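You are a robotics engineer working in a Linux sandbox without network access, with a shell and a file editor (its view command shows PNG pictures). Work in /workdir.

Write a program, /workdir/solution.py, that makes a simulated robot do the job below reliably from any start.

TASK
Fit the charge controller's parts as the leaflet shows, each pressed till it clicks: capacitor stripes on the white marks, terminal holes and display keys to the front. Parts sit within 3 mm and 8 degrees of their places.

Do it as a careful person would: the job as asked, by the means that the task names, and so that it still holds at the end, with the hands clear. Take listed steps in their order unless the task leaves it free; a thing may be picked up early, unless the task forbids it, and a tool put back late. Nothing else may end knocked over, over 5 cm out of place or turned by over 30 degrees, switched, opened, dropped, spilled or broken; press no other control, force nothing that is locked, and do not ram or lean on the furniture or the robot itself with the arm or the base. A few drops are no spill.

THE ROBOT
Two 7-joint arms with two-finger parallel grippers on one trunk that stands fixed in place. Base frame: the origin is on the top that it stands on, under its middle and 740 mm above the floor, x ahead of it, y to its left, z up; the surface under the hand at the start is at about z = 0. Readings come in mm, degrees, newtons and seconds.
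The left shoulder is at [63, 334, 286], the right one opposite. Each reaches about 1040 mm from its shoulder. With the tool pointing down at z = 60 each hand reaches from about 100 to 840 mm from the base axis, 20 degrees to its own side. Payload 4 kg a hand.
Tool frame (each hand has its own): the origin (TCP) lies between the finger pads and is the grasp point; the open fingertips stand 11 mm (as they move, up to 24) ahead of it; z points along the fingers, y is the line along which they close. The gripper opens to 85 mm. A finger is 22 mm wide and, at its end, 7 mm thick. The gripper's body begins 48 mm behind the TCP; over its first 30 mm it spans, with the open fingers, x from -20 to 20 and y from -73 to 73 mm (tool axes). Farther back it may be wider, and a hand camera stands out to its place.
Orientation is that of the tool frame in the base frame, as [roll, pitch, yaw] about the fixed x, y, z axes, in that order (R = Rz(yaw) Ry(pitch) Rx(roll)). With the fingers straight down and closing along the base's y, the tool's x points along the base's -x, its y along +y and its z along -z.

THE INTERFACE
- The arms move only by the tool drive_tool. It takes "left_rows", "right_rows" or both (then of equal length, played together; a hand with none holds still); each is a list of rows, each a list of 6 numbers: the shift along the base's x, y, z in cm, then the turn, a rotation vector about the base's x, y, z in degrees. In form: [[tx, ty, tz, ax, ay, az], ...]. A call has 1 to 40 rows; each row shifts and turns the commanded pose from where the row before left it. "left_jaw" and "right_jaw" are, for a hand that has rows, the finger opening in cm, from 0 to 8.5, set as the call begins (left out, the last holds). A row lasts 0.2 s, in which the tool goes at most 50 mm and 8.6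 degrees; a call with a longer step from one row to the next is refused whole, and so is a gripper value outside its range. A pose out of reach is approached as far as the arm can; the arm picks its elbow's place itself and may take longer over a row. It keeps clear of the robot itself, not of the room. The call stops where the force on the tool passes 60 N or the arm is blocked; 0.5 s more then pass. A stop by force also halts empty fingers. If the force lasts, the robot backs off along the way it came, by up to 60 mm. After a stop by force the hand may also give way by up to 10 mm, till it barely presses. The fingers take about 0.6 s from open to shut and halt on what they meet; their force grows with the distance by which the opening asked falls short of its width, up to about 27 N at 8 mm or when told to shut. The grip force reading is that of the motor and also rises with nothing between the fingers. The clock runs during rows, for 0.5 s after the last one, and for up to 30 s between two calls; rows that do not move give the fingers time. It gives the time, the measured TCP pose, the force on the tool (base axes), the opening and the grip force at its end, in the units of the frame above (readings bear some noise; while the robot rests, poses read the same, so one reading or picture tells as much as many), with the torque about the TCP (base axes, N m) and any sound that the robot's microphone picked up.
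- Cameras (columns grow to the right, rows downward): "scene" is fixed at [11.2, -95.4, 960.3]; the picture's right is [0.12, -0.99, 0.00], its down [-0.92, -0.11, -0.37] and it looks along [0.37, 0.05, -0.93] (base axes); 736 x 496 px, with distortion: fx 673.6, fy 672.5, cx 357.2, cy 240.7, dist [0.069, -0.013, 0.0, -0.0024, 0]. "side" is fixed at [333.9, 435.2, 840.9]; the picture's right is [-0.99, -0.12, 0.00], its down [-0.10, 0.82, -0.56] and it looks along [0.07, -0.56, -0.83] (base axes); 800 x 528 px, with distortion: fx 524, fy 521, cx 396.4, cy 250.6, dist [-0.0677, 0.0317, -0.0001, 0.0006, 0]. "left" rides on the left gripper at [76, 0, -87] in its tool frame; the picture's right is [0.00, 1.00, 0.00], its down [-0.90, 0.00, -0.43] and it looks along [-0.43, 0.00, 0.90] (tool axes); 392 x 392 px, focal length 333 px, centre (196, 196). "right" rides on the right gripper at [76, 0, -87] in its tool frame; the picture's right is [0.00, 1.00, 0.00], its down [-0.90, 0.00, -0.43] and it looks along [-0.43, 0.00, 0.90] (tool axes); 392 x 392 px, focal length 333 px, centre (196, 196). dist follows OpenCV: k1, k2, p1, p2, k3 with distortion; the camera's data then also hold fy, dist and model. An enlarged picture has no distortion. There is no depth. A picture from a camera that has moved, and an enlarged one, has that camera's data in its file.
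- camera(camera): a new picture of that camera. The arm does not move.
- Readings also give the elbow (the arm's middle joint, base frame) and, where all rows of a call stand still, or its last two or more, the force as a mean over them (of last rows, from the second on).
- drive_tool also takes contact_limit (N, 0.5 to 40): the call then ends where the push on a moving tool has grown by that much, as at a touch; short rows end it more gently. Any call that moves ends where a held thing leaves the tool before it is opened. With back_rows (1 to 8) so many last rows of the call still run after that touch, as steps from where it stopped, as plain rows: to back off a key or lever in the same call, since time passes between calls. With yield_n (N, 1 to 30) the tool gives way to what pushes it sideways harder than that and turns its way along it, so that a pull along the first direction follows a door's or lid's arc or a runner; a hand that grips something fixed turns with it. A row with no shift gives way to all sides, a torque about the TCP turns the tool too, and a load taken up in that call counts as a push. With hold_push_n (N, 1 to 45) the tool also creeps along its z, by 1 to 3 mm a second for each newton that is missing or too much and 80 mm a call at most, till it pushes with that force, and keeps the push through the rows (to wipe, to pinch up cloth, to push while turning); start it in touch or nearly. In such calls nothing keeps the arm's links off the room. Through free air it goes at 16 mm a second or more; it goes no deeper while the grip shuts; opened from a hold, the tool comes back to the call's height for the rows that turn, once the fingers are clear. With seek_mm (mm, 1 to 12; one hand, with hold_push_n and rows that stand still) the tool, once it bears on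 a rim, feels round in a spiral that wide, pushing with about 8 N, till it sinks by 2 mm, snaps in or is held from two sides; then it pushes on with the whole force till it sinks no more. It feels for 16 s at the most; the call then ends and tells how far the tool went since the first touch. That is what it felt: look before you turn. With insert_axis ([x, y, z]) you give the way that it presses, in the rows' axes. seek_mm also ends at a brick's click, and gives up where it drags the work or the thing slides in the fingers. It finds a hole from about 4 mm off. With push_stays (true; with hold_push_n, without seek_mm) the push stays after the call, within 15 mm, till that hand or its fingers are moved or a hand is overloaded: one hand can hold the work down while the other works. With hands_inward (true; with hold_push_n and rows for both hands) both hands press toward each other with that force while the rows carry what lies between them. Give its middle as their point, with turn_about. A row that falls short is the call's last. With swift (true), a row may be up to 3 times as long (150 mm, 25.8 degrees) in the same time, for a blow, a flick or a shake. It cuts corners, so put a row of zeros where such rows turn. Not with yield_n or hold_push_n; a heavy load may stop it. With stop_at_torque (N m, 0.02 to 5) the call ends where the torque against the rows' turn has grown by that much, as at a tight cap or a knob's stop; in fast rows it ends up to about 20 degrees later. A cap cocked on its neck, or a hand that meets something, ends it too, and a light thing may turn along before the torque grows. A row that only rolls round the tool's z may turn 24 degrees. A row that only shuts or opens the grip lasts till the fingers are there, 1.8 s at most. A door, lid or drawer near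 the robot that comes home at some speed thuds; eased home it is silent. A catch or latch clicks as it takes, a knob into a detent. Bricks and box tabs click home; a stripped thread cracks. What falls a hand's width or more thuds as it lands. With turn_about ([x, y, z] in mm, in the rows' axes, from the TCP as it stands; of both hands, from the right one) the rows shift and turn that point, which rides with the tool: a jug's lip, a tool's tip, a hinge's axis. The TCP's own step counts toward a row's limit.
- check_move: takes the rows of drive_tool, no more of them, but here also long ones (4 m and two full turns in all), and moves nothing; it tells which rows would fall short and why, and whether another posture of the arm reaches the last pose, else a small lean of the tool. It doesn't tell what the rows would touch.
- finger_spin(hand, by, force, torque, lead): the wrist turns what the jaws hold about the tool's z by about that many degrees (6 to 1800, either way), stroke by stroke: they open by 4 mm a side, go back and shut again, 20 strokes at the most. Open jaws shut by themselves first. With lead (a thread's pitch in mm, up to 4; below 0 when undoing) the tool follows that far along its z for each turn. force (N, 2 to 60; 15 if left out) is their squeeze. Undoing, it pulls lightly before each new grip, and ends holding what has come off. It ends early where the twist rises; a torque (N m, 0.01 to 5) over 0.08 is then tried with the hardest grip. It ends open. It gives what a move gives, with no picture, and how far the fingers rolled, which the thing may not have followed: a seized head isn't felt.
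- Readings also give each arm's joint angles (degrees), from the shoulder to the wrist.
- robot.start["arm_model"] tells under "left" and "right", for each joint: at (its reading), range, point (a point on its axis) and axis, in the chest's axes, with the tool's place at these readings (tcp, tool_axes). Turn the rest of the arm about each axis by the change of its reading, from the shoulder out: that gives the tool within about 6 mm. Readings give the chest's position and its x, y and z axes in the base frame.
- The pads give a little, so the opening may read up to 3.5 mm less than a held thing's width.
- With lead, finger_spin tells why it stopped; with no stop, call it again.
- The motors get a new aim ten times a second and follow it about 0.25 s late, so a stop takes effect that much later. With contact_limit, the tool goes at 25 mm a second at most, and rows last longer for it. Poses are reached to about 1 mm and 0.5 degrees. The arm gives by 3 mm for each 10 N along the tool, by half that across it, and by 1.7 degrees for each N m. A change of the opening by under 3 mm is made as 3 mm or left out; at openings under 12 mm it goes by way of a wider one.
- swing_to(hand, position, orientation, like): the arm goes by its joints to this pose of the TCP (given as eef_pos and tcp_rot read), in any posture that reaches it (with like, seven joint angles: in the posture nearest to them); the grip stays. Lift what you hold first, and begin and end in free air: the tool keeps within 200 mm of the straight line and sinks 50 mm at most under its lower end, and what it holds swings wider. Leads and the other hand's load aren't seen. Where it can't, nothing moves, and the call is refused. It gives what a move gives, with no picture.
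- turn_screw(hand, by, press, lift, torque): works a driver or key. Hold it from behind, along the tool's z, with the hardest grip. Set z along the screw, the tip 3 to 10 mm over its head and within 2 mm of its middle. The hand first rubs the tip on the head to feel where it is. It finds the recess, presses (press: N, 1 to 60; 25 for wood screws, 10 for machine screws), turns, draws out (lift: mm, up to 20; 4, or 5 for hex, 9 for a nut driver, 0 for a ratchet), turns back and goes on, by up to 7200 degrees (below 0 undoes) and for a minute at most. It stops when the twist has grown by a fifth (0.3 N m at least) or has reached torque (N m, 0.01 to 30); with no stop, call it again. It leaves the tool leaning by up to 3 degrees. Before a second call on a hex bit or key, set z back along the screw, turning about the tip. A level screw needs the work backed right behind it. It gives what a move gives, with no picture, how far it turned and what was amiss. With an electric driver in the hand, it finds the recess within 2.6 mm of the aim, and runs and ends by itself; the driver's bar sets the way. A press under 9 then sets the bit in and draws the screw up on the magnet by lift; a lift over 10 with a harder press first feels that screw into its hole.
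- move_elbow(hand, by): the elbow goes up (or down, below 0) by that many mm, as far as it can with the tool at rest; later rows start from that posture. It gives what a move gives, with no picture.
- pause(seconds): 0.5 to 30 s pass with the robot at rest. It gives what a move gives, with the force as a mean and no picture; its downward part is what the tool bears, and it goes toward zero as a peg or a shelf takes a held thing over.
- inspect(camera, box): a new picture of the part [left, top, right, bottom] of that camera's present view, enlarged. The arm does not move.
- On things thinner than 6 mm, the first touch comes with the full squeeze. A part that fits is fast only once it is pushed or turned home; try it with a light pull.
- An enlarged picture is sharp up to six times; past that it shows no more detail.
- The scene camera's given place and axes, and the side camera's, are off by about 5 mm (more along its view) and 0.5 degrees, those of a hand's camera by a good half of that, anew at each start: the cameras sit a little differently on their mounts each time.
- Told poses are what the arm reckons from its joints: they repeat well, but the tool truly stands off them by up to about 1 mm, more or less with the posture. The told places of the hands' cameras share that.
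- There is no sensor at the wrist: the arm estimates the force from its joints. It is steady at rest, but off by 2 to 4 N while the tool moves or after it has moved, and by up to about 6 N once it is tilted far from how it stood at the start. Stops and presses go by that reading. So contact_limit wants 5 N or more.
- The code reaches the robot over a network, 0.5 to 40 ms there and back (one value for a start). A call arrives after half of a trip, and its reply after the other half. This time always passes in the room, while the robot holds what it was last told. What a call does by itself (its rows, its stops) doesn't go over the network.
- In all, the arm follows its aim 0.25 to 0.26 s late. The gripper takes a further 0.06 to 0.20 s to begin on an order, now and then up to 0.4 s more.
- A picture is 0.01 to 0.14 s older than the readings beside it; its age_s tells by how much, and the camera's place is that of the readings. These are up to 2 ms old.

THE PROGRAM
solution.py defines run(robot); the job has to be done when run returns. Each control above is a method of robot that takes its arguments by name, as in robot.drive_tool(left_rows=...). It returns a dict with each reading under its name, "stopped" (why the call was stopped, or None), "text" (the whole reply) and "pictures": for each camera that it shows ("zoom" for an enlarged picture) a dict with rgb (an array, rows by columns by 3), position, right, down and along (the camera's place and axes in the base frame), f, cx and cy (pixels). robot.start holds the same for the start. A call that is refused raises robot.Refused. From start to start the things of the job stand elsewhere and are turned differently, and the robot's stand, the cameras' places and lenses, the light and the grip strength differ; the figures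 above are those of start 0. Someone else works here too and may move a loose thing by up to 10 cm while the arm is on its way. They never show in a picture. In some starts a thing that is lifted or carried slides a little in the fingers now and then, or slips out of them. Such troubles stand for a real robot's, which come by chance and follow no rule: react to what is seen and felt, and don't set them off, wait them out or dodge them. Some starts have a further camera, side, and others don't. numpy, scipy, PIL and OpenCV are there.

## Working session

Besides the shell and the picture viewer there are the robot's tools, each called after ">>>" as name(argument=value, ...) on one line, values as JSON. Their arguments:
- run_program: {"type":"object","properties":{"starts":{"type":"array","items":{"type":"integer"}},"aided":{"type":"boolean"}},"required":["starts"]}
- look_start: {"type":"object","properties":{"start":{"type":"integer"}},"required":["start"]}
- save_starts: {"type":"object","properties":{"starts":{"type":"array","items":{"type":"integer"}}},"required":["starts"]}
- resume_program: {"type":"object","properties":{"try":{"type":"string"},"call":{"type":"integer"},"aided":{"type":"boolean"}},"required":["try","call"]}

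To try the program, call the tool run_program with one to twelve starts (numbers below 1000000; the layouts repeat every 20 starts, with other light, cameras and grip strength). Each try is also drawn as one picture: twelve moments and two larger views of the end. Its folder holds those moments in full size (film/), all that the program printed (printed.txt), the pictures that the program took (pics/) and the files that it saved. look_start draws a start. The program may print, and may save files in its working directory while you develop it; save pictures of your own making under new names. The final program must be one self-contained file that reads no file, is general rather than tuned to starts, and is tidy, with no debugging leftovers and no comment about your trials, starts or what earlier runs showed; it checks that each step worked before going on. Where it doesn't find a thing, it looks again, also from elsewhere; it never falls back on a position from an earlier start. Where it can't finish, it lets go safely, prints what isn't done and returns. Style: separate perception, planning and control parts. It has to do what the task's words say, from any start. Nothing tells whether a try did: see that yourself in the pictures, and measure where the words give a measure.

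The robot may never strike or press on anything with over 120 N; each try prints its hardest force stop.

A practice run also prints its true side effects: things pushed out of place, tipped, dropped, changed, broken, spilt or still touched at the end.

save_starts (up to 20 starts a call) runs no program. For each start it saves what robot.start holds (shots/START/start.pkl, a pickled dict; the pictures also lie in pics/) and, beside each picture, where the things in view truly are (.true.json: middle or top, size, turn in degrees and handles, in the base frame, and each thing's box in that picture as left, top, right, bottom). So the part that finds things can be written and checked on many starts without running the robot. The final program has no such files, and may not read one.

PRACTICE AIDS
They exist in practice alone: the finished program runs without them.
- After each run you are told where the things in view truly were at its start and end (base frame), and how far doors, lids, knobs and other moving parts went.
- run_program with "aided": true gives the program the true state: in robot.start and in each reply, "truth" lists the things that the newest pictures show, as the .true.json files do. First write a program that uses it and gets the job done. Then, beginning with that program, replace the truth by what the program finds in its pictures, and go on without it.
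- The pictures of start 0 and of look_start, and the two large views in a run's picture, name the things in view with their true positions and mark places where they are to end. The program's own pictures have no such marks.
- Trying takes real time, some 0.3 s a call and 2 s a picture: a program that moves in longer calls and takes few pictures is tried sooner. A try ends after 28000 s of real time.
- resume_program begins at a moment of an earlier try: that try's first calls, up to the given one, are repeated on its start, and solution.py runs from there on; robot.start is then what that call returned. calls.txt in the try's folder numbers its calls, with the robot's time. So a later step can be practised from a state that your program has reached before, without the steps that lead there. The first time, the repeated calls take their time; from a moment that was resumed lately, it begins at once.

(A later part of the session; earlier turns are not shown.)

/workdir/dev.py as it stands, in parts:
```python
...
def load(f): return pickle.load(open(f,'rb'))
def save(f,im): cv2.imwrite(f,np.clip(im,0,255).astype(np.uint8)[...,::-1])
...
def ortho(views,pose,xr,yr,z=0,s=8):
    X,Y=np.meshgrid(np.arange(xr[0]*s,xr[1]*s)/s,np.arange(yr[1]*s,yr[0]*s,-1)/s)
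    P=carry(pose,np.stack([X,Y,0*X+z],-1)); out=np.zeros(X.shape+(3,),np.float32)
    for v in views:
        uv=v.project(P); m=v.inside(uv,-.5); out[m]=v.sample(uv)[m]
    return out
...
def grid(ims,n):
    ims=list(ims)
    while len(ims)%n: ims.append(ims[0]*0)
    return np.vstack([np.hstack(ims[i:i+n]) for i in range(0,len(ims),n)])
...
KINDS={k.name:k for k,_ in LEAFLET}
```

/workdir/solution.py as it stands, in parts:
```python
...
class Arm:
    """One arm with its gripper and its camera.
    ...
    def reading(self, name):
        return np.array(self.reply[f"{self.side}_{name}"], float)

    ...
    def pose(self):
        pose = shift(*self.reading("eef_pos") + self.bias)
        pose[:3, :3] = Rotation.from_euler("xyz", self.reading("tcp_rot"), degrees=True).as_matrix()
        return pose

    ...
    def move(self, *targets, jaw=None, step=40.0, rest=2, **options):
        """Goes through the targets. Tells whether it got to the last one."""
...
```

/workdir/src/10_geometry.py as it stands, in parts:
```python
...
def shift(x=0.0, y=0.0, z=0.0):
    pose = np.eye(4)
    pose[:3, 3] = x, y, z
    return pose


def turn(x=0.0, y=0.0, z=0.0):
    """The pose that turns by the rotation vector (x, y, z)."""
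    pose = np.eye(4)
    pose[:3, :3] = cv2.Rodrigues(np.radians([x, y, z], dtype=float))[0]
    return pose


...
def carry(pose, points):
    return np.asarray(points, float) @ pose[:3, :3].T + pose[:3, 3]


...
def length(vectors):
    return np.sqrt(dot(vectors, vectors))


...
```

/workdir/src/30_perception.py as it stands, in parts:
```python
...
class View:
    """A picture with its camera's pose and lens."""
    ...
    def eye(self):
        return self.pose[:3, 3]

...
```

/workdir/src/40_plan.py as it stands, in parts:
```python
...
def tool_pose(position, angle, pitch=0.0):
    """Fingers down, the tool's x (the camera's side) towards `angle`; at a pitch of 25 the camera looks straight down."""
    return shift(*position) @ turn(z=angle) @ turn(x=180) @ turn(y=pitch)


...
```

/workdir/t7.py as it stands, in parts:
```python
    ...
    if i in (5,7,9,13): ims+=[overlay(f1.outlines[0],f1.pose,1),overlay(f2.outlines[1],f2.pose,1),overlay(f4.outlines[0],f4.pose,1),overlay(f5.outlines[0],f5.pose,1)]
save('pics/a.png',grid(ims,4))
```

```bash
cd /workdir && sed -n 1,75p runs/009_start1/log.txt | cut -c1-260; grep -A45 "===== relay" runs/009_start1/log.txt | tail -45 | cut -c1-200
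```

```text
   #1 4.7 r [301.5, -349.3, 221.6] [179.7, 0.0, -90.0] F[1.3, -1.5, 2.8] op 85.2/0.0   
   #2 8.2 l [326.1, -18.5, 179.4] [179.7, -25.2, -90.0] F[-1.1, 0.1, -0.8] op 85.2/0.1   
   #3 inspect left aim-cam [ 0.02  0.52 -0.19  0.26 -0.16 -0.01] bias [ 0.06 -1.25 -0.64]
   #4 10.2 l [325.7, -71.2, 130.6] [-180.0, 5.0, -90.0] F[-0.8, 0.2, -0.1] op 85.2/0.1   
   #5 inspect left aim-cam [ 0.29  0.48 -0.83 -0.07  0.03 -0.05] bias [ 0.15 -1.31 -0.62]
   #6 13.8 l [329.2, -48.9, 162.6] [179.9, -10.0, 0.0] F[-0.6, -0.6, -0.7] op 85.2/0.1   
   #7 inspect left aim-cam [-0.01 -0.04 -0.45  0.1  -0.01 -0.02] bias [ 0.31 -1.38 -0.56]
   #8 17.4 l [325.9, -34.3, 132.4] [-179.9, -0.1, 90.0] F[-0.8, -0.6, -0.3] op 85.2/0.0   
   #9 inspect left aim-cam [-0.16 -0.35 -0.42 -0.1  -0.    0.  ] bias [ 0.5  -1.32 -0.57]
   #10 19.4 l [325.9, -78.3, 178.1] [179.9, -24.9, 89.9] F[0.3, -0.7, -0.5] op 85.2/0.1   
   #11 inspect left aim-cam [-0.4  -0.57 -1.19  0.13  0.15 -0.1 ] bias [ 0.49 -1.31 -0.48]
cal left [-0.4   0.93  5.39  0.02  0.32  0.04] [337.28 -60.31  30.01] -90.21 0.95
   #12 27.4 l [227.2, 216.1, 243.2] [-179.9, -20.0, -90.1] F[-0.8, -1.6, 0.0] op 85.2/0.2   
   #13 camera left aim-cam [-1.11 -0.31 -0.4  -0.06 -0.04 -0.07] bias [ 0.53 -1.21 -0.35]
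tray [ 9.19  7.62  0.3   0.   -0.   -0.  ] 0.53
   #14 30.2 l [298.9, 320.5, 220.4] [179.9, 0.1, -90.1] F[-1.7, -1.1, -0.9] op 85.2/0.0   
   #15 33.9 r [338.4, -30.3, 180.0] [179.9, -24.8, -90.2] F[1.8, -0.9, 1.4] op 85.2/0.0   
   #16 inspect right aim-cam [-0.76  0.1  -1.24  0.12  0.17 -0.2 ] bias [-1.04 -1.03 -1.74]
   #17 35.9 r [338.4, -82.7, 132.7] [179.9, 4.7, -89.9] F[-0.2, -0.6, 1.8] op 85.2/0.1   
   #18 inspect right aim-cam [-0.5   0.59 -0.23  0.1  -0.29  0.13] bias [-1.03 -1.06 -1.75]
   #19 39.5 r [342.3, -60.1, 163.4] [180.0, -9.9, -0.1] F[2.2, 0.1, 2.2] op 85.2/0.0   
   #20 inspect right aim-cam [-0.4  -0.71 -0.88  0.08  0.14 -0.07] bias [-0.91 -1.1  -1.81]
   #21 43.1 r [338.5, -45.8, 132.9] [-179.9, -0.1, 89.9] F[0.7, -1.0, 2.3] op 85.2/0.2   
   #22 inspect right aim-cam [ 0.66 -0.41 -1.2  -0.01 -0.05 -0.15] bias [-0.75 -1.05 -1.79]
   #23 45.4 r [334.4, -68.6, 173.6] [179.3, -21.0, 91.0] F[-0.9, -2.0, 0.6] op 85.2/0.0  stopped in row 5 (right hand): the arm was blocked (upper arm on something outside); the commanded pose is now {'the right upper arm leant on something, up to 68 N': '', '
   #24 inspect right aim-cam [-0.3  -0.35  0.02  0.01  0.1   0.01] bias [-0.76 -1.02 -1.71]
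cal right [ 1.67 -0.7   2.42  0.12 -0.15 -0.03] [336.38 -59.66  29.12] -90.04 0.94
   #25 53.9 r [283.6, -298.0, 245.0] [-179.8, -19.9, -90.0] F[0.7, -0.9, 2.9] op 85.2/0.2   {'hardest press of base, trunk or arm so far': '36 N', 'stops so far': 1}
   #26 camera right aim-cam [-1.01  1.35  0.26 -0.27  0.08 -0.03] bias [-0.68 -0.95 -1.67]
tray [ 4.77 17.91 -0.66 -0.   -0.    0.5 ] 0.64
===== red fuse right
   #27 58.6 r [249.2, -295.7, 111.2] [179.8, 0.0, -116.4] F[1.0, -1.8, 1.8] op 19.2/0.1 {'right_jaw': 1.9}  {'hardest press of base, trunk or arm so far': '36 N', 'stops so far': 1}
   #28 inspect right aim-cam [-0.15 -0.48 -0.13 -0.   -0.01 -0.01] bias [-0.57 -1.09 -1.68]
above [ 0.55 -0.78 -0.05  0.    0.    0.04] 1.00
   #29 60.2 r [250.1, -295.5, 112.1] [179.8, 0.0, -116.4] F[1.9, 1.0, 0.6] op 19.2/0.1   {'hardest press of base, trunk or arm so far': '36 N', 'stops so far': 1}
TROUBLE the fingers met something
   #30 camera scene
   #31 62.6 r [296.1, -310.1, 243.4] [180.0, -19.9, -90.2] F[1.0, 1.0, 0.6] op 19.2/0.1   {'hardest press of base, trunk or arm so far': '36 N', 'stops so far': 1}
   #32 camera right aim-cam [-0.46 -0.12 -0.42  0.    0.08 -0.2 ] bias [-0.69 -1.07 -1.71]
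tray [ 0.02  0.01  0.06 -0.   -0.   -0.  ] 0.63
   #33 65.7 r [248.0, -294.7, 110.6] [179.8, -0.5, -116.5] F[0.4, -1.5, 2.6] op 19.2/0.1 {'right_jaw': 1.9}  {'hardest press of base, trunk or arm so far': '36 N', 'stops so far': 1}
   #34 inspect right aim-cam [ 0.14  0.68  0.39  0.13 -0.45 -0.03] bias [-0.63 -1.17 -1.68]
above [ 0.57 -0.64 -0.05  0.    0.    0.15] 1.00
   #35 66.5 r [248.0, -294.7, 110.7] [179.8, -0.4, -116.5] F[0.4, -1.5, 2.5] op 19.2/0.1   {'hardest press of base, trunk or arm so far': '36 N', 'stops so far': 1}
TROUBLE the fingers met something
   #36 camera scene
   #37 68.9 r [296.6, -309.6, 243.9] [179.9, -19.9, -90.0] F[0.4, 0.4, 3.2] op 19.2/0.1   {'hardest press of base, trunk or arm so far': '36 N', 'stops so far': 1}
   #38 camera right aim-cam [-0.04  0.33  0.23  0.08  0.13 -0.03] bias [-0.66 -1.21 -1.66]
tray [-0.04 -0.06 -0.13  0.   -0.    0.02] 0.62
   #39 72.0 r [248.3, -294.8, 111.5] [179.6, -0.1, -116.7] F[1.1, -0.2, 1.6] op 19.2/0.1 {'right_jaw': 1.9}  {'hardest press of base, trunk or arm so far': '36 N', 'stops so far': 1}
   #40 inspect right aim-cam [ 0.09  1.12  1.28  0.31 -0.09 -0.24] bias [-0.61 -1.26 -1.63]
above [ 0.6  -0.33 -0.06  0.    0.   -0.  ] 1.00
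   #41 72.9 r [248.3, -294.7, 111.6] [179.6, -0.1, -116.7] F[1.0, -0.1, 1.5] op 19.2/0.0   {'hardest press of base, trunk or arm so far': '36 N', 'stops so far': 1}
TROUBLE the fingers met something
   #42 camera scene
   #43 75.3 r [296.4, -309.4, 243.6] [-179.8, -19.9, -90.0] F[3.7, -0.7, 1.0] op 19.2/0.1   {'hardest press of base, trunk or arm so far': '36 N', 'stops so far': 1}
   #44 camera right aim-cam [ 0.06  0.2  -0.03 -0.2   0.12 -0.04] bias [-0.64 -1.3  -1.66]
tray [ 0.16 -0.04 -0.1  -0.   -0.    0.03] 0.63
   #45 77.8 r [300.8, -348.1, 221.8] [-179.9, 0.2, -90.0] F[-1.4, -0.3, 0.9] op 19.2/0.0   {'hardest press of base, trunk or arm so far': '36 N', 'stops so far': 1}
===== yellow fuse left
   #46 86.6 l [197.1, 213.6, 131.4] [-180.0, -0.1, -88.9] F[-1.2, 0.3, -0.4] op 18.9/0.0 {'left_jaw': 1.9}  {'hardest press of base, trunk or arm so far': '36 N', 'stops so far': 1}
   #47 inspect left aim-cam [-0.34  0.23 -0.21 -0.03  0.03 -0.05] bias [ 0.52 -1.39 -0.38]
above [ 1.1   0.09 -0.01  0.   -0.    0.57] 0.73
   #48 87.8 l [196.5, 213.1, 129.1] [-180.0, -0.1, -89.0] F[-0.6, 0.3, -0.1] op 18.9/0.1   {'hardest press of base, trunk or arm so far': '36 N', 'stops so far': 1}
TROUBLE the fingers met something
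   #49 camera scene
   #50 90.9 l [235.2, 207.9, 243.7] [-180.0, -19.8, -89.6] F[-2.4, -0.9, -1.6] op 18.9/0.2   {'hardest press of base, trunk or arm so far': '36 N', 'stops so far': 1}
   #51 camera left aim-cam [-0.1  -0.32  0.11 -0.12  0.14  0.34] bias [ 0.58 -1.47 -0.44]
tray [ 0.93  0.12  0.35  0.   -0.   -0.04] 0.46
   #52 94.6 l [189.0, 197.5, 134.4] [179.8, -3.0, -88.6] F[-0.3, -0.3, -0.5] op 18.9/0.1 {'left_jaw': 1.9}  {'hardest press of base, trunk or arm so far': '36 N', 'stops so far': 1}
   #53 inspect left aim-cam [-0.32  0.15 -0.16 -0.07  0.04 -0.01] bias [ 0.52 -1.5  -0.46]
above [ 0.5  -0.12 -0.07 -0.   -0.    0.6 ] 0.97
   #54 96.1 l [189.0, 197.8, 132.9] [179.6, -2.5, -88.6] F[-0.2, -1.2, -1.0] op 18.9/0.0   {'hardest press of base, trunk or arm so far': '36 N', 'stops so far': 1}
TROUBLE the fingers met something
   #55 camera scene
   #209 273.4 l [238.7, 147.5, 113.3] [-179.7, 0.2, -87.3] F[-0.1, 0.5, -0.7] op 26.8/0.1 {'left_jaw': 2.67}  {'hardest press of base, trunk or arm so far': '36 N', 'stops so far': 1}
   #210 inspect left aim-cam [ 0.3   1.12  0.24 -0.34  0.22  0.22] bias [ 0.59 -1.67 -0.46]
above [ 0.53  0.91 -0.18 -0.    0.   -0.91] 0.88
   #211 274.2 l [236.9, 148.3, 82.5] [-179.7, 0.3, -88.4] F[-1.1, -0.5, -0.7] op 26.8/0.1   {'hardest press of base, trunk or arm so far': '36 N', 'stops so far': 1}
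   #212 276.8 l [237.0, 147.8, 42.6] [-179.6, 0.3, -88.4] F[-0.7, -1.6, 0.5] op 26.8/0.1 {'contact_limit': 8}  {'hardest press of base, trunk or arm so far': '36 N', 'stops so far': 1}
   #213 inspect left aim-cam [ 0.19  0.05 -0.   -0.43  0.28  0.1 ] bias [ 0.59 -1.63 -0.5 ]
at [ 0.67  0.01 -0.68  0.    0.    0.02] 0.87 0.90
   #214 278.4 l [237.0, 147.9, 42.7] [-179.6, 0.3, -88.3] F[-0.6, -1.6, 0.6] op 12.7/38.7 {'left_jaw': 0.0}  {'hardest press of base, trunk or arm so far': '36 N', 'stops so far': 1}
   #215 279.6 l [237.2, 147.7, 54.9] [-179.5, 0.3, -88.4] F[-0.1, -0.7, -0.2] op 12.7/38.9   {'hardest press of base, trunk or arm so far': '36 N', 'stops so far': 1}
   #216 285.9 l [336.2, -28.6, 72.7] [-179.6, 0.5, 89.9] F[-0.9, -0.1, -1.3] op 12.7/38.9   {'hardest press of base, trunk or arm so far': '36 N', 'stops so far': 1}
   #217 camera left aim-cam [-0.59 -0.15  0.19 -0.38  0.34 -0.13] bias [ 0.51 -1.6  -0.46]
board [ 0.1   0.88  0.88 -0.    0.   -0.11] 0.91
   #218 inspect left aim-cam [-0.58 -0.15  0.3  -0.38  0.35 -0.13] bias [ 0.53 -1.49 -0.49]
hand [-0.29  0.13 -0.22  0.    1.2  -0.04] 0.93
   #219 287.6 l [337.2, -28.7, 67.0] [-179.7, 1.6, 89.9] F[-0.9, -1.0, -0.7] op 12.7/39.1   {'hardest press of base, trunk or arm so far': '36 N', 'stops so far': 1}
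   #220 289.4 l [336.8, -28.9, 62.4] [-179.7, 1.6, 89.9] F[-0.8, -0.4, 0.5] op 12.7/39.0 {'contact_limit': 6} stopped in row 5 (left hand): the force on the tool changed by as much as was asked; the c
touch [-0.27 -0.1  -1.87  0.29 -0.12 -0.01] 1.88
   #221 290.7 l [336.9, -28.9, 60.9] [-179.8, 1.1, 89.9] F[-3.0, 2.3, 13.0] op 12.7/38.5 {'hold_push_n': 14}  {'heard': 'snap', 'hardest press of base, trunk or arm so far': '36 N', 'stops so far': 1}
push 14 0.37 True
   #222 292.4 l [337.0, -29.0, 60.9] [-179.6, 1.3, 89.9] F[-0.6, -0.5, 1.0] op 18.9/0.1 {'left_jaw': 1.8699999999999999}  {'hardest press of base, trunk or arm so far': '36 N', 'stops so far': 1}
   #223 294.0 l [336.9, -29.0, 114.9] [-179.8, 1.4, 89.9] F[-1.0, -0.7, -1.3] op 18.9/0.1   {'hardest press of base, trunk or arm so far': '36 N', 'stops so far': 1}
   #224 inspect left aim-cam [-0.33  0.18  0.12  0.02  0.11 -0.02] bias [ 0.54 -1.4  -0.48]
seated [-0.49 -0.11  2.24  0.03  0.36 -0.1 ] 0.90 True
   #225 300.0 l [299.9, 320.9, 221.4] [-179.8, 0.1, -89.8] F[-0.5, -0.1, -0.3] op 18.9/0.1   {'hardest press of base, trunk or arm so far': '36 N', 'stops so far': 1}
===== ring choke right
   #226 302.5 r [319.2, -274.7, 113.2] [179.8, -0.1, -116.7] F[1.0, -2.5, 0.5] op 23.7/0.1 {'right_jaw': 2.3}  {'hardest press of base, trunk or arm so far': '36 N', 'stops so far': 1}
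   #227 inspect right aim-cam [ 0.01  0.19  0.81  0.17 -0.1  -0.33] bias [-0.5  -1.22 -1.65]
above [-0.   -0.25  0.08 -0.    0.   -0.11] 0.96
   #228 303.5 r [317.5, -274.8, 83.1] [179.7, -0.1, -116.7] F[1.6, -0.5, 1.7] op 23.7/0.1   {'hardest press of base, trunk or arm so far': '36 N', 'stops so far': 1}
   #229 306.3 r [318.2, -274.1, 43.4] [179.8, -0.1, -116.7] F[0.1, 0.3, 1.4] op 23.7/0.0 {'contact_limit': 8}  {'hardest press of base, trunk or arm so far': '36 N', 'stops so far': 1}
   #230 inspect right aim-cam [ 0.26 -0.32  0.68  0.19 -0.14 -0.21] bias [-0.61 -1.19 -1.62]
at [ 0.08 -0.03  0.45 -0.   -0.    0.04] 0.95 0.92
   #231 307.8 r [318.2, -274.0, 43.4] [179.8, -0.1, -116.7] F[0.5, 0.3, 1.6] op 9.2/39.3 {'right_jaw': 0.0}  {'hardest press of base, trunk or arm so far': '36 N', 'stops so far': 1}
   #232 308.9 r [318.0, -274.4, 55.2] [179.8, -0.1, -116.7] F[0.7, -0.9, 2.0] op 9.2/38.3   {'hardest press of base, trunk or arm so far': '36 N', 'stops so far': 1}
   #233 311.9 r [337.8, -71.1, 75.9] [179.9, -0.1, -90.4] F[0.1, 1.1, 2.2] op 9.2/39.1   {'hardest press of base, trunk or arm so far': '36 N', 'stops so far': 1}
   #234 camera right aim-cam [ 0.01 -0.14  1.01  0.1  -0.02 -0.3 ] bias [-0.58 -1.19 -1.66]
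board [-0.06 -0.93 -0.43  0.   -0.01  0.09] 0.96
   #235 inspect right aim-cam [-0.11 -0.14  0.99  0.1  -0.04 -0.3 ] bias [-0.55 -1.25 -1.62]
hand [-0.18 -0.04 -0.14 -0.05  0.   -0.02] 0.91
   #236 314.0 r [337.8, -71.9, 69.1] [179.9, -0.2, -90.4] F[1.6, 2.5, 1.4] op 9.2/38.9   {'hardest press of base, trunk or arm so far': '36 N', 'stops so far': 1}
   #237 315.8 r [337.4, -71.5, 62.5] [179.9, -0.1, -90.5] F[1.8, 1.4, 2.9] op 9.2/39.2 {'contact_limit': 6} stopped in row 5 (right hand): the force on the tool changed by as much as was asked; the co
touch [ 0.15 -0.31 -0.81 -0.14 -0.05  0.46] 0.81
   #238 317.1 r [337.7, -71.4, 62.3] [179.8, -0.1, -90.4] F[-0.5, -0.1, 14.3] op 9.2/39.1 {'hold_push_n': 14}  {'hardest press of base, trunk or arm so far': '36 N', 'stops so far': 1}
push 14 0.61 False
   #239 318.4 r [337.8, -71.4, 62.1] [179.9, 0.1, -90.4] F[-0.8, 1.0, 18.5] op 9.2/39.1 {'hold_push_n': 18}  {'hardest press of base, trunk or arm so far': '36 N', 'stops so far': 1}
```

View /workdir/runs/009_start1/film.png

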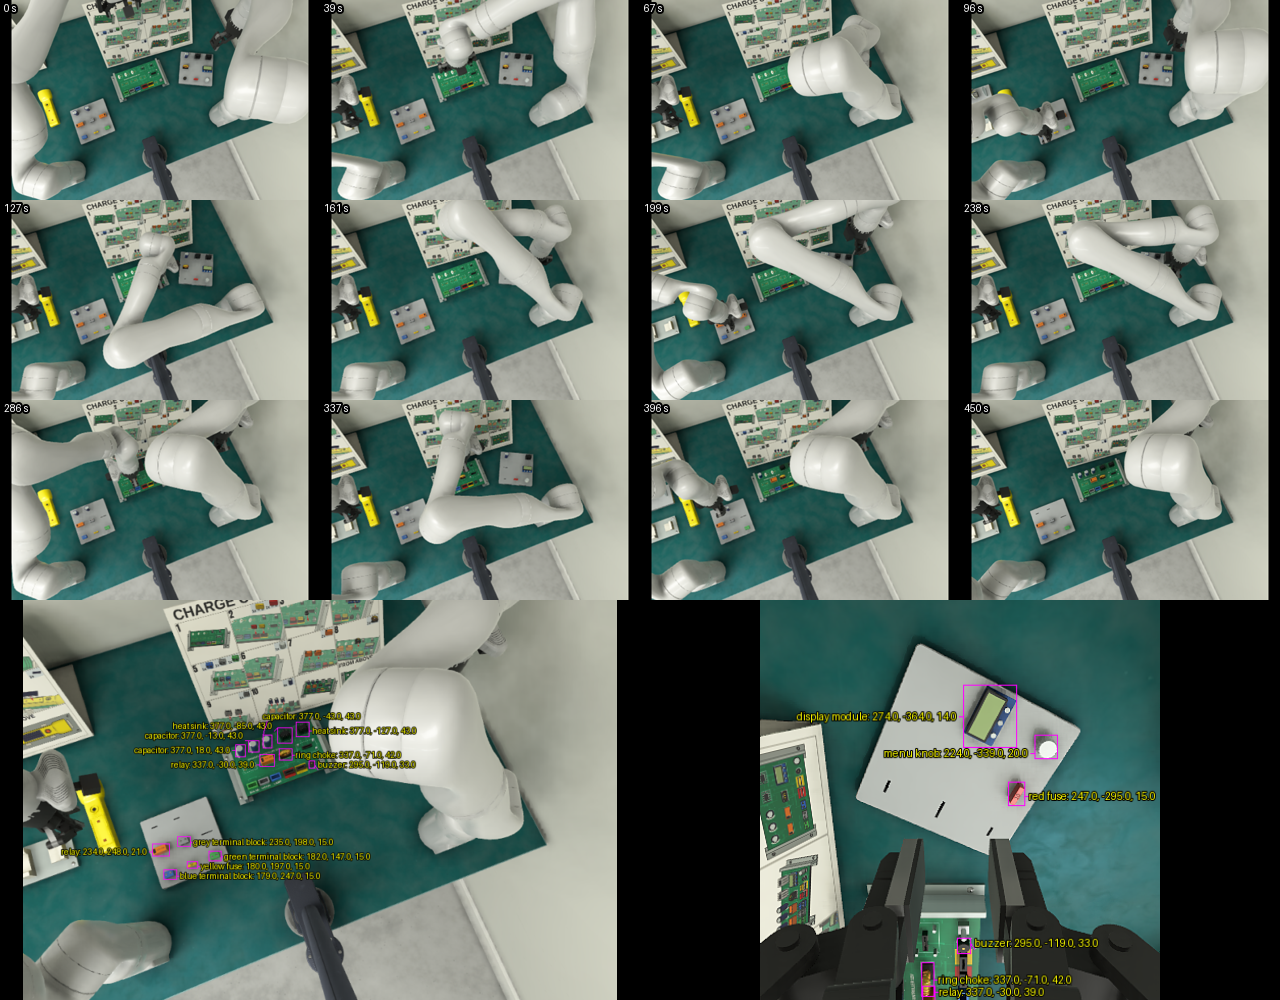

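```bash
cd /workdir && python - <<'E'
exec(open('dev.py').read())
s=load('shots/1/start.pkl')
print(json.dumps(s['arm_model'])[:2600])
for i in range(20):
    s=load(f'shots/{i}/start.pkl')
    print(i,s['left_eef_pos'],s['left_joint angles'],s['left_elbow'],'|',s['right_eef_pos'],s['right_joint angles'],s['right_elbow'],s['chest position'],'side' in s['pictures'])
E
head -12 runs/009_start1/calls.txt; ls runs/009_start1/film
```

```text
{"left": {"at": [37.33, 38.24, -21.18, 43.28, 13.04, 100.16, 128.1], "range": [[-175.0, 175.0], [-126.0, 126.0], [-175.0, 175.0], [2.0, 145.0], [-175.0, 175.0], [-117.0, 117.0], [-175.0, 175.0]], "point": [[60.0, 330.0, -128.3], [63.3, 334.3, 0.0], [170.7, 260.4, 165.3], [269.2, 177.8, 331.9], [390.7, 12.7, 370.1], [454.9, -69.4, 388.8], [454.6, -69.7, 221.3]], "axis": [[0.0, 0.0, -1.0], [0.6064, 0.7952, 0.0], [0.4922, -0.3753, 0.7854], [0.791, 0.5695, -0.2236], [0.6074, -0.7746, 0.1762], [0.7871, 0.6169, -0.0016], [-0.0014, -0.0008, -1.0]], "slides": [false, false, false, false, false, false, false], "tcp": [454.4, -69.8, 79.3], "tool_axes": [[-1.0, 0.0002, 0.0014], [0.0002, 1.0, -0.0008], [-0.0014, -0.0008, -1.0]]}, "right": {"at": [-83.14, -19.79, -49.13, 121.39, -15.57, 72.49, -139.5], "range": [[-175.0, 175.0], [-126.0, 126.0], [-175.0, 175.0], [2.0, 145.0], [-175.0, 175.0], [-117.0, 117.0], [-175.0, 175.0]], "point": [[60.0, -330.0, -128.3], [54.7, -330.6, 0.0], [39.8, -260.7, 198.0], [34.9, -185.0, 394.3], [189.6, -309.1, 329.9], [266.4, -374.7, 298.0], [266.5, -374.5, 130.6]], "axis": [[0.0, 0.0, 1.0], [0.9928, 0.1195, 0.0], [0.0405, -0.3362, -0.9409], [0.5647, 0.7846, -0.256], [-0.7247, 0.6198, 0.301], [0.65, 0.76, -0.0001], [0.0002, -0.0001, 1.0]], "slides": [false, false, false, false, false, false, false], "tcp": [266.5, -374.5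, -11.5], "tool_axes": [[-1.0, 0.0006, 0.0002], [0.0006, 1.0, 0.0001], [-0.0002, 0.0001, -1.0]]}}
0 [459.7, 10.0, 365.0] [36.9, 28.2, -3.1, 58.6, 1.4, 93.2, 140.4] [222.0, 215.0, 657.0] | [474.0, -393.2, 289.5] [34.4, 23.7, 63.2, 92.1, -21.6, 77.5, -148.4] [209.0, -238.0, 669.2] [0.1, -0.1, 285.6] True
1 [454.5, -69.7, 365.1] [37.3, 38.2, -21.2, 43.3, 13.0, 100.2, 128.1] [269.2, 178.0, 618.0] | [266.6, -374.5, 274.4] [-83.1, -19.8, -49.1, 121.4, -15.6, 72.5, -139.5] [35.1, -184.9, 680.0] [-0.1, -0.1, 285.7] True
2 [453.8, 73.6, 364.8] [22.3, 22.9, -17.4, 68.2, 6.7, 89.9, 141.6] [211.8, 274.1, 673.9] | [494.8, -454.3, 283.0] [19.4, 26.9, 55.2, 86.4, -22.3, 78.3, -142.6] [247.1, -273.0, 659.0] [-0.0, 0.1, 285.8] True
3 [450.4, 93.6, 264.9] [12.8, 24.8, -27.5, 85.9, 11.7, 72.2, 138.3] [231.2, 298.1, 669.0] | [521.0, -447.7, 269.0] [18.1, 30.6, 53.5, 83.5, -24.7, 78.2, -143.4] [271.0, -268.9, 644.9] [0.1, 0.1, 285.9] True
4 [459.4, -16.9, 364.9] [43.4, 30.8, 5.2, 54.2, -2.7, 95.1, 140.9] [221.0, 186.0, 647.1] | [419.5, -466.0, 327.8] [21.1, 13.4, 53.5, 92.3, -10.9, 79.9, -146.4] [157.9, -301.2, 694.2] [0.0, 0.0, 285.9] True
5 [459.4, 27.5, 365.4] [31.9, 26.7, -9.3, 61.3, 4.2, 92.2, 139.9] [222.9, 235.1, 662.1] | [415.8, -469.8, 278.6] [8.9, 13.2, 38.2, 99.4, -8.6, 70.3, -148.5] [159.8, -320.8, 695.0] [-0.0, 0.1, 286.0] True
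6 [539.6, 63.5, 313.2] [17.4, 36.1, -24.8, 57.6, 14.4, 89.0, 141.8] [296.0, 261.9, 627.0] | [479.1, -418.7, 285.4] [27.7, 24.0, 58.6, 90.8, -20.9, 76.9, -146.5] [220.0, -256.0, 667.9] [0.1, -0.0, 285.8] True
7 [459.8, -15.1, 365.1] [35.0, 31.4, -11.9, 54.0, 6.2, 95.1, 135.3] [241.1, 209.1, 646.1] | [428.7, -450.5, 336.6] [28.5, 15.2, 61.4, 90.6, -13.5, 82.1, -146.0] [166.0, -282.0, 690.0] [-0.1, -0.0, 285.8] True
8 [459.5, -6.5, 364.6] [41.7, 29.8, 3.6, 55.9, -1.9, 94.4, 141.4] [220.2, 195.0, 651.2] | [425.3, -460.4, 288.6] [25.5, 17.5, 60.1, 97.5, -15.8, 74.2, -142.1] [183.0, -281.0, 685.1] [0.1, 0.1, 285.8] True
9 [456.5, 53.6, 365.0] [28.9, 24.2, -9.8, 65.5, 4.0, 90.7, 142.2] [213.1, 252.1, 670.1] | [446.0, -440.0, 321.7] [23.7, 16.5, 53.4, 90.3, -13.4, 79.9, -149.1] [177.1, -287.2, 687.9] [0.1, -0.1, 285.7] True
10 [460.2, 8.2, 365.8] [38.3, 28.3, -0.7, 58.3, 0.4, 93.3, 141.0] [218.9, 211.0, 656.0] | [426.4, -459.7, 312.3] [24.8, 15.8, 58.3, 94.0, -13.7, 77.9, -144.5] [171.8, -286.8, 689.0] [-0.0, 0.0, 285.9] True
11 [459.7, -12.8, 364.6] [34.9, 31.2, -11.8, 54.4, 6.2, 95.0, 135.5] [240.8, 211.1, 646.0] | [546.2, -454.2, 255.7] [14.5, 34.2, 50.6, 79.6, -26.3, 78.4, -143.6] [295.1, -277.1, 631.2] [0.1, 0.0, 285.6] True
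12 [456.8, 51.8, 365.2] [24.1, 25.2, -18.8, 64.8, 7.9, 91.1, 138.9] [223.9, 263.0, 667.0] | [466.7, -418.7, 351.8] [29.4, 19.8, 60.5, 83.1, -17.1, 87.0, -149.4] [193.1, -264.9, 679.9] [-0.1, 0.0, 285.9] True
13 [454.4, -70.0, 365.3] [51.6, 36.8, 16.3, 44.3, -9.8, 99.9, 139.8] [222.1, 134.9, 622.0] | [273.7, -369.4, 292.3] [-96.0, -27.0, -52.5, 117.9, -21.5, 80.1, -129.3] [72.8, -134.0, 658.1] [-0.1, 0.1, 285.9] True
14 [459.3, -10.3, 364.1] [34.1, 30.9, -12.7, 55.1, 6.5, 94.6, 135.5] [241.1, 214.0, 648.0] | [416.8, -468.3, 314.4] [26.3, 15.5, 62.1, 94.7, -14.0, 78.2, -142.2] [170.0, -285.0, 690.1] [-0.0, 0.1, 285.8] True
15 [456.0, -57.0, 365.2] [45.5, 35.1, 3.3, 46.7, -2.0, 98.2, 136.9] [234.0, 161.1, 630.0] | [294.2, -353.7, 282.6] [-100.6, -29.1, -59.2, 117.3, -25.1, 79.8, -130.4] [90.0, -121.9, 650.9] [0.2, -0.0, 285.9] True
16 [455.8, 61.3, 364.5] [21.9, 24.5, -20.6, 66.3, 8.4, 90.6, 139.2] [222.0, 271.0, 670.0] | [409.4, -357.6, 315.4] [-128.4, -41.3, -73.2, 96.9, -39.5, 95.7, -124.5] [228.0, -102.0, 598.0] [-0.1, -0.1, 285.8] True
17 [458.5, -38.2, 365.1] [46.2, 33.1, 7.9, 50.4, -4.3, 96.8, 140.0] [222.9, 168.1, 638.0] | [424.2, -461.5, 341.7] [20.6, 13.1, 51.9, 89.6, -10.4, 82.3, -148.1] [157.0, -301.8, 694.9] [-0.0, -0.0, 285.8] True
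18 [456.8, 52.5, 364.8] [23.0, 25.3, -20.5, 64.9, 8.6, 91.2, 138.4] [225.9, 266.2, 667.1] | [422.7, -420.5, 273.7] [44.0, 26.6, 84.4, 102.3, -27.4, 76.4, -133.6] [207.1, -202.9, 659.1] [0.1, 0.1, 285.8] True
19 [542.7, -3.5, 284.0] [27.9, 41.6, -16.1, 51.3, 10.6, 88.4, 139.5] [307.9, 204.9, 601.9] | [414.1, -445.9, 309.3] [20.7, 11.1, 47.6, 97.0, -8.5, 75.5, -151.5] [143.0, -306.9, 698.2] [0.0, -0.0, 285.9] True
1 4.7 s drive_tool
2 8.2 s drive_tool
3 8.2 s inspect
4 10.2 s drive_tool
5 10.3 s inspect
6 13.8 s drive_tool
7 13.9 s inspect
8 17.4 s drive_tool
9 17.5 s inspect
10 19.4 s drive_tool
11 19.5 s inspect
12 27.4 s drive_tool
00_0s.png
01_39s.png
02_67s.png
03_96s.png
04_127s.png
05_161s.png
06_199s.png
07_238s.png
08_286s.png
09_337s.png
10_396s.png
11_450s.png
```

```bash
cd /workdir && cat > t8.py <<'E'
exec(open('dev.py').read())
def fk(m,q):
    T=np.eye(4); pts=[]
    for a,p,ax,qq in zip(m['at'],m['point'],m['axis'],q):
        pts.append(carry(T,p)); T=T@shift(*p)@turn(*(np.array(ax)*(qq-a)))@shift(*-np.array(p))
    E=shift(*m['tcp']); E[:3,:3]=np.array(m['tool_axes']).T
    return T@E,np.array(pts)
s=load('shots/1/start.pkl')
for side in('left','right'):
    m=s['arm_model'][side]
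    for q in([0]*7,[0,30,0,145,0,5,0]):
        T,p=fk(m,q); print(side,q,T[:3,3],T[:3,0],'S',p[1],'E',p[3],'W',p[5],length(p[5]-p[1]))
for i in range(20):
    t=json.load(open(f'shots/{i}/pics/000_scene.true.json'))['things']
    for c in('side','left','right'):
        try: t+= [x for x in json.load(open(f'shots/{i}/pics/000_{c}.true.json'))['things'] if x['centre'] not in [y['centre'] for y in t]]
        except Exception: pass
    out=[]
    for x in t:
        k=KINDS.get(x['name'])
        if not k: continue
        c=np.array(x['centre']); S=np.array([63,334*np.sign(c[1]),286]); best=None
        for p in sorted(range(-60,61,2),key=abs):
            T=tool_pose((c[0],c[1],12+k.tips),x['yaw']+90*k.lengthwise,p); W=carry(T,(0,0,-309-24))
            if length(W-S)>255: best=p;break
        if best: out.append(f"{x['name'][:4]}{'L' if c[1]>0 else 'R'}{abs(best)}({length((c-S*(1,-1,1))[:2]):.0f})")
    print(i,len(t),' '.join(out))
ims=[]
for i in (0,1,2,3):
    v=View(load(f'shots/{i}/start.pkl')['pictures']['scene']); im=ortho([v],np.eye(4),(0,700),(-650,650),0,.5).astype(np.uint8).copy()
    for y in range(-600,601,100): cv2.putText(im,str(y),(0,int((650-y)*.5)),0,.35,(255,255,0)); cv2.line(im,(0,int((650-y)*.5)),(350,int((650-y)*.5)),(255,255,0) if y==0 else (120,120,0))
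    for x in range(0,700,100): cv2.line(im,(x//2,0),(x//2,650),(120,120,0))
    ims.append(im)
save('pics/a.png',grid(ims,4))
E
python t8.py
```

```text
left [0, 0, 0, 0, 0, 0, 0] [  59.76  328.66 1044.56] [-1. -0. -0.] S [ 60.02 335.42   0.  ] E [ 60.01 335.41 420.76] W [ 59.9  328.82 735.06] 735.0928956205518
left [0, 30, 0, 145, 0, 5, 0] [ 298.02  328.65 -258.21] [1. 0. 0.] S [ 60.02 335.42   0.  ] E [270.4  335.42 364.39] W [297.9  328.82  51.29] 243.4360175995413
right [0, 0, 0, 0, 0, 0, 0] [  60.12 -328.68 1044.6 ] [-1.  0.  0.] S [  59.96 -335.33    0.  ] E [  60.04 -335.41  420.76] W [  60.07 -328.9   735.1 ] 735.1251870372424
right [0, 30, 0, 145, 0, 5, 0] [ 297.7  -328.6  -258.29] [ 1.  0. -0.] S [  59.96 -335.33    0.  ] E [ 270.4  -335.4   364.35] W [ 297.76 -328.85   51.21] 243.33689418736705
0 16 
1 16 red R16(655) yellL16(544) buzzR6(619) dispR8(729) greeL6(496) greyL8(559) blueL24(592) menuR26(692) relaL18(607) capaL2(626)
2 16 
3 16 blueL8(651)
4 16 red R8(659) dispR2(733) menuR18(692)
5 16 red R26(654) yellL4(569) buzzR16(605) dispR4(717) blueL12(616) menuR32(702)
6 16 red R20(653) buzzR10(605) menuR24(702)
7 16 red R8(674) dispR2(748) menuR16(705)
8 16 red R18(673) buzzR8(632) dispR2(745) menuR28(717)
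9 16 red R18(690) buzzR24(639) menuR8(739)
10 16 red R2(695) yellL2(474) greyL4(519) blueL12(507) menuR12(738) relaL12(549) capaL10(593)
11 16 red R28(657) buzzR18(608) dispR2(719) menuR28(706)
12 16 
13 16 red R14(635) yellL2(503) buzzR4(608) dispR14(709) blueL12(549) menuR24(665) relaL4(572) heatR6(754)
14 16 red R28(663) yellL2(535) buzzR18(615) dispR2(726) blueL10(564) menuR28(712) relaL6(608)
15 16 red R36(661) yellL4(503) buzzR26(612) dispR10(723) greyL2(544) blueL12(537) menuR34(710) relaL10(577) ringR16(627) capaL6(618)
16 16 red R10(659) yellL10(567) greeL2(519) blueL20(615) menuR20(705) relaL4(632)
17 16 red R28(684) buzzR38(635) dispR6(721) menuR18(732) ringR28(622) capaR2(615)
18 16 yellL2(567) blueL12(614)
19 16 
```

View /workdir/pics/a.png

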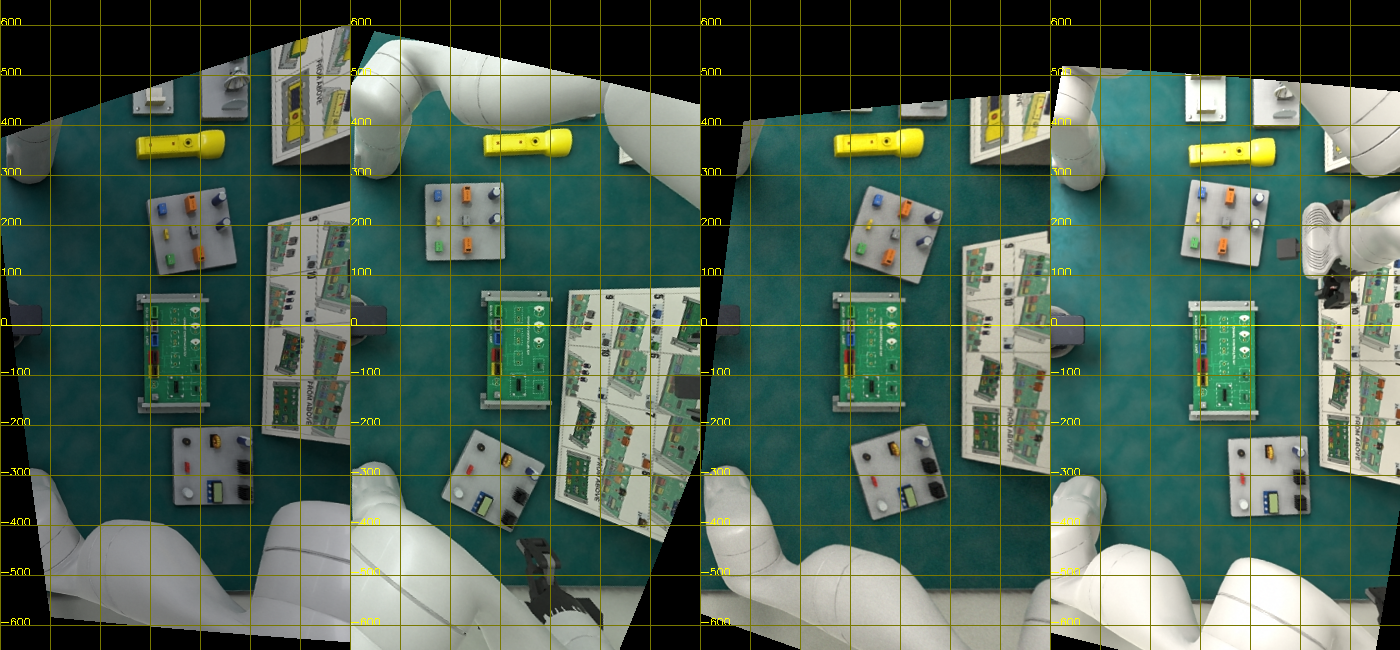

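```bash
cd /workdir && cat > exp2.py <<'E'

def run(robot):
    np.set_printoptions(precision=0,suppress=True,linewidth=200)
    R,L=Arm(robot,'right'),Arm(robot,'left')
    def show(a,w,ok=''): print(w,ok,a.pose[:3,3],'J',a.reading('joint angles'),'E',a.reading('elbow'),'F',a.reading('force'),a.reply['stopped'] or '',[k for k in a.reply if 'leant' in k])
    L.move(tool_pose((300,320,220),270)); show(L,'L rest')
    show(R,'start')
    R.move(tool_pose((250,-330,330),270)); show(R,'high')
    R.reply=robot.move_elbow(hand='right',by=200); show(R,'elbow up'); print(R.reply['text'][:300].split('\n')[0])
    for p,a,t in(((336,-60,130),270,0),((336,-60,130),360,0),((336,-60,130),450,0),((336,-90,170),450,25),((300,-350,220),270,0),((230,-330,150),270,30),((230,-330,80),270,35),((295,-140,120),270,35),((295,-140,120),450,35),((230,-330,80),500,20),((400,-300,100),270,0),((336,-60,130),270,0),((300,-350,220),270,0)):
        ok=R.move(tool_pose(p,a,t)); show(R,(p,a,t),ok)
    for rows in([[0,0,-15,0,0,0],[-10,0,0,0,0,0],[10,0,0,0,0,0]],[[0,0,-10,0,0,0]],[[0,50,0,0,0,0],[0,20,0,0,0,0]]):
        r=robot.check_move(right_rows=rows); print({k:v for k,v in r.items() if k!='pictures'})
E
cat src/[0-5]*.py exp2.py > solution.py
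```

```text
(no output)
```

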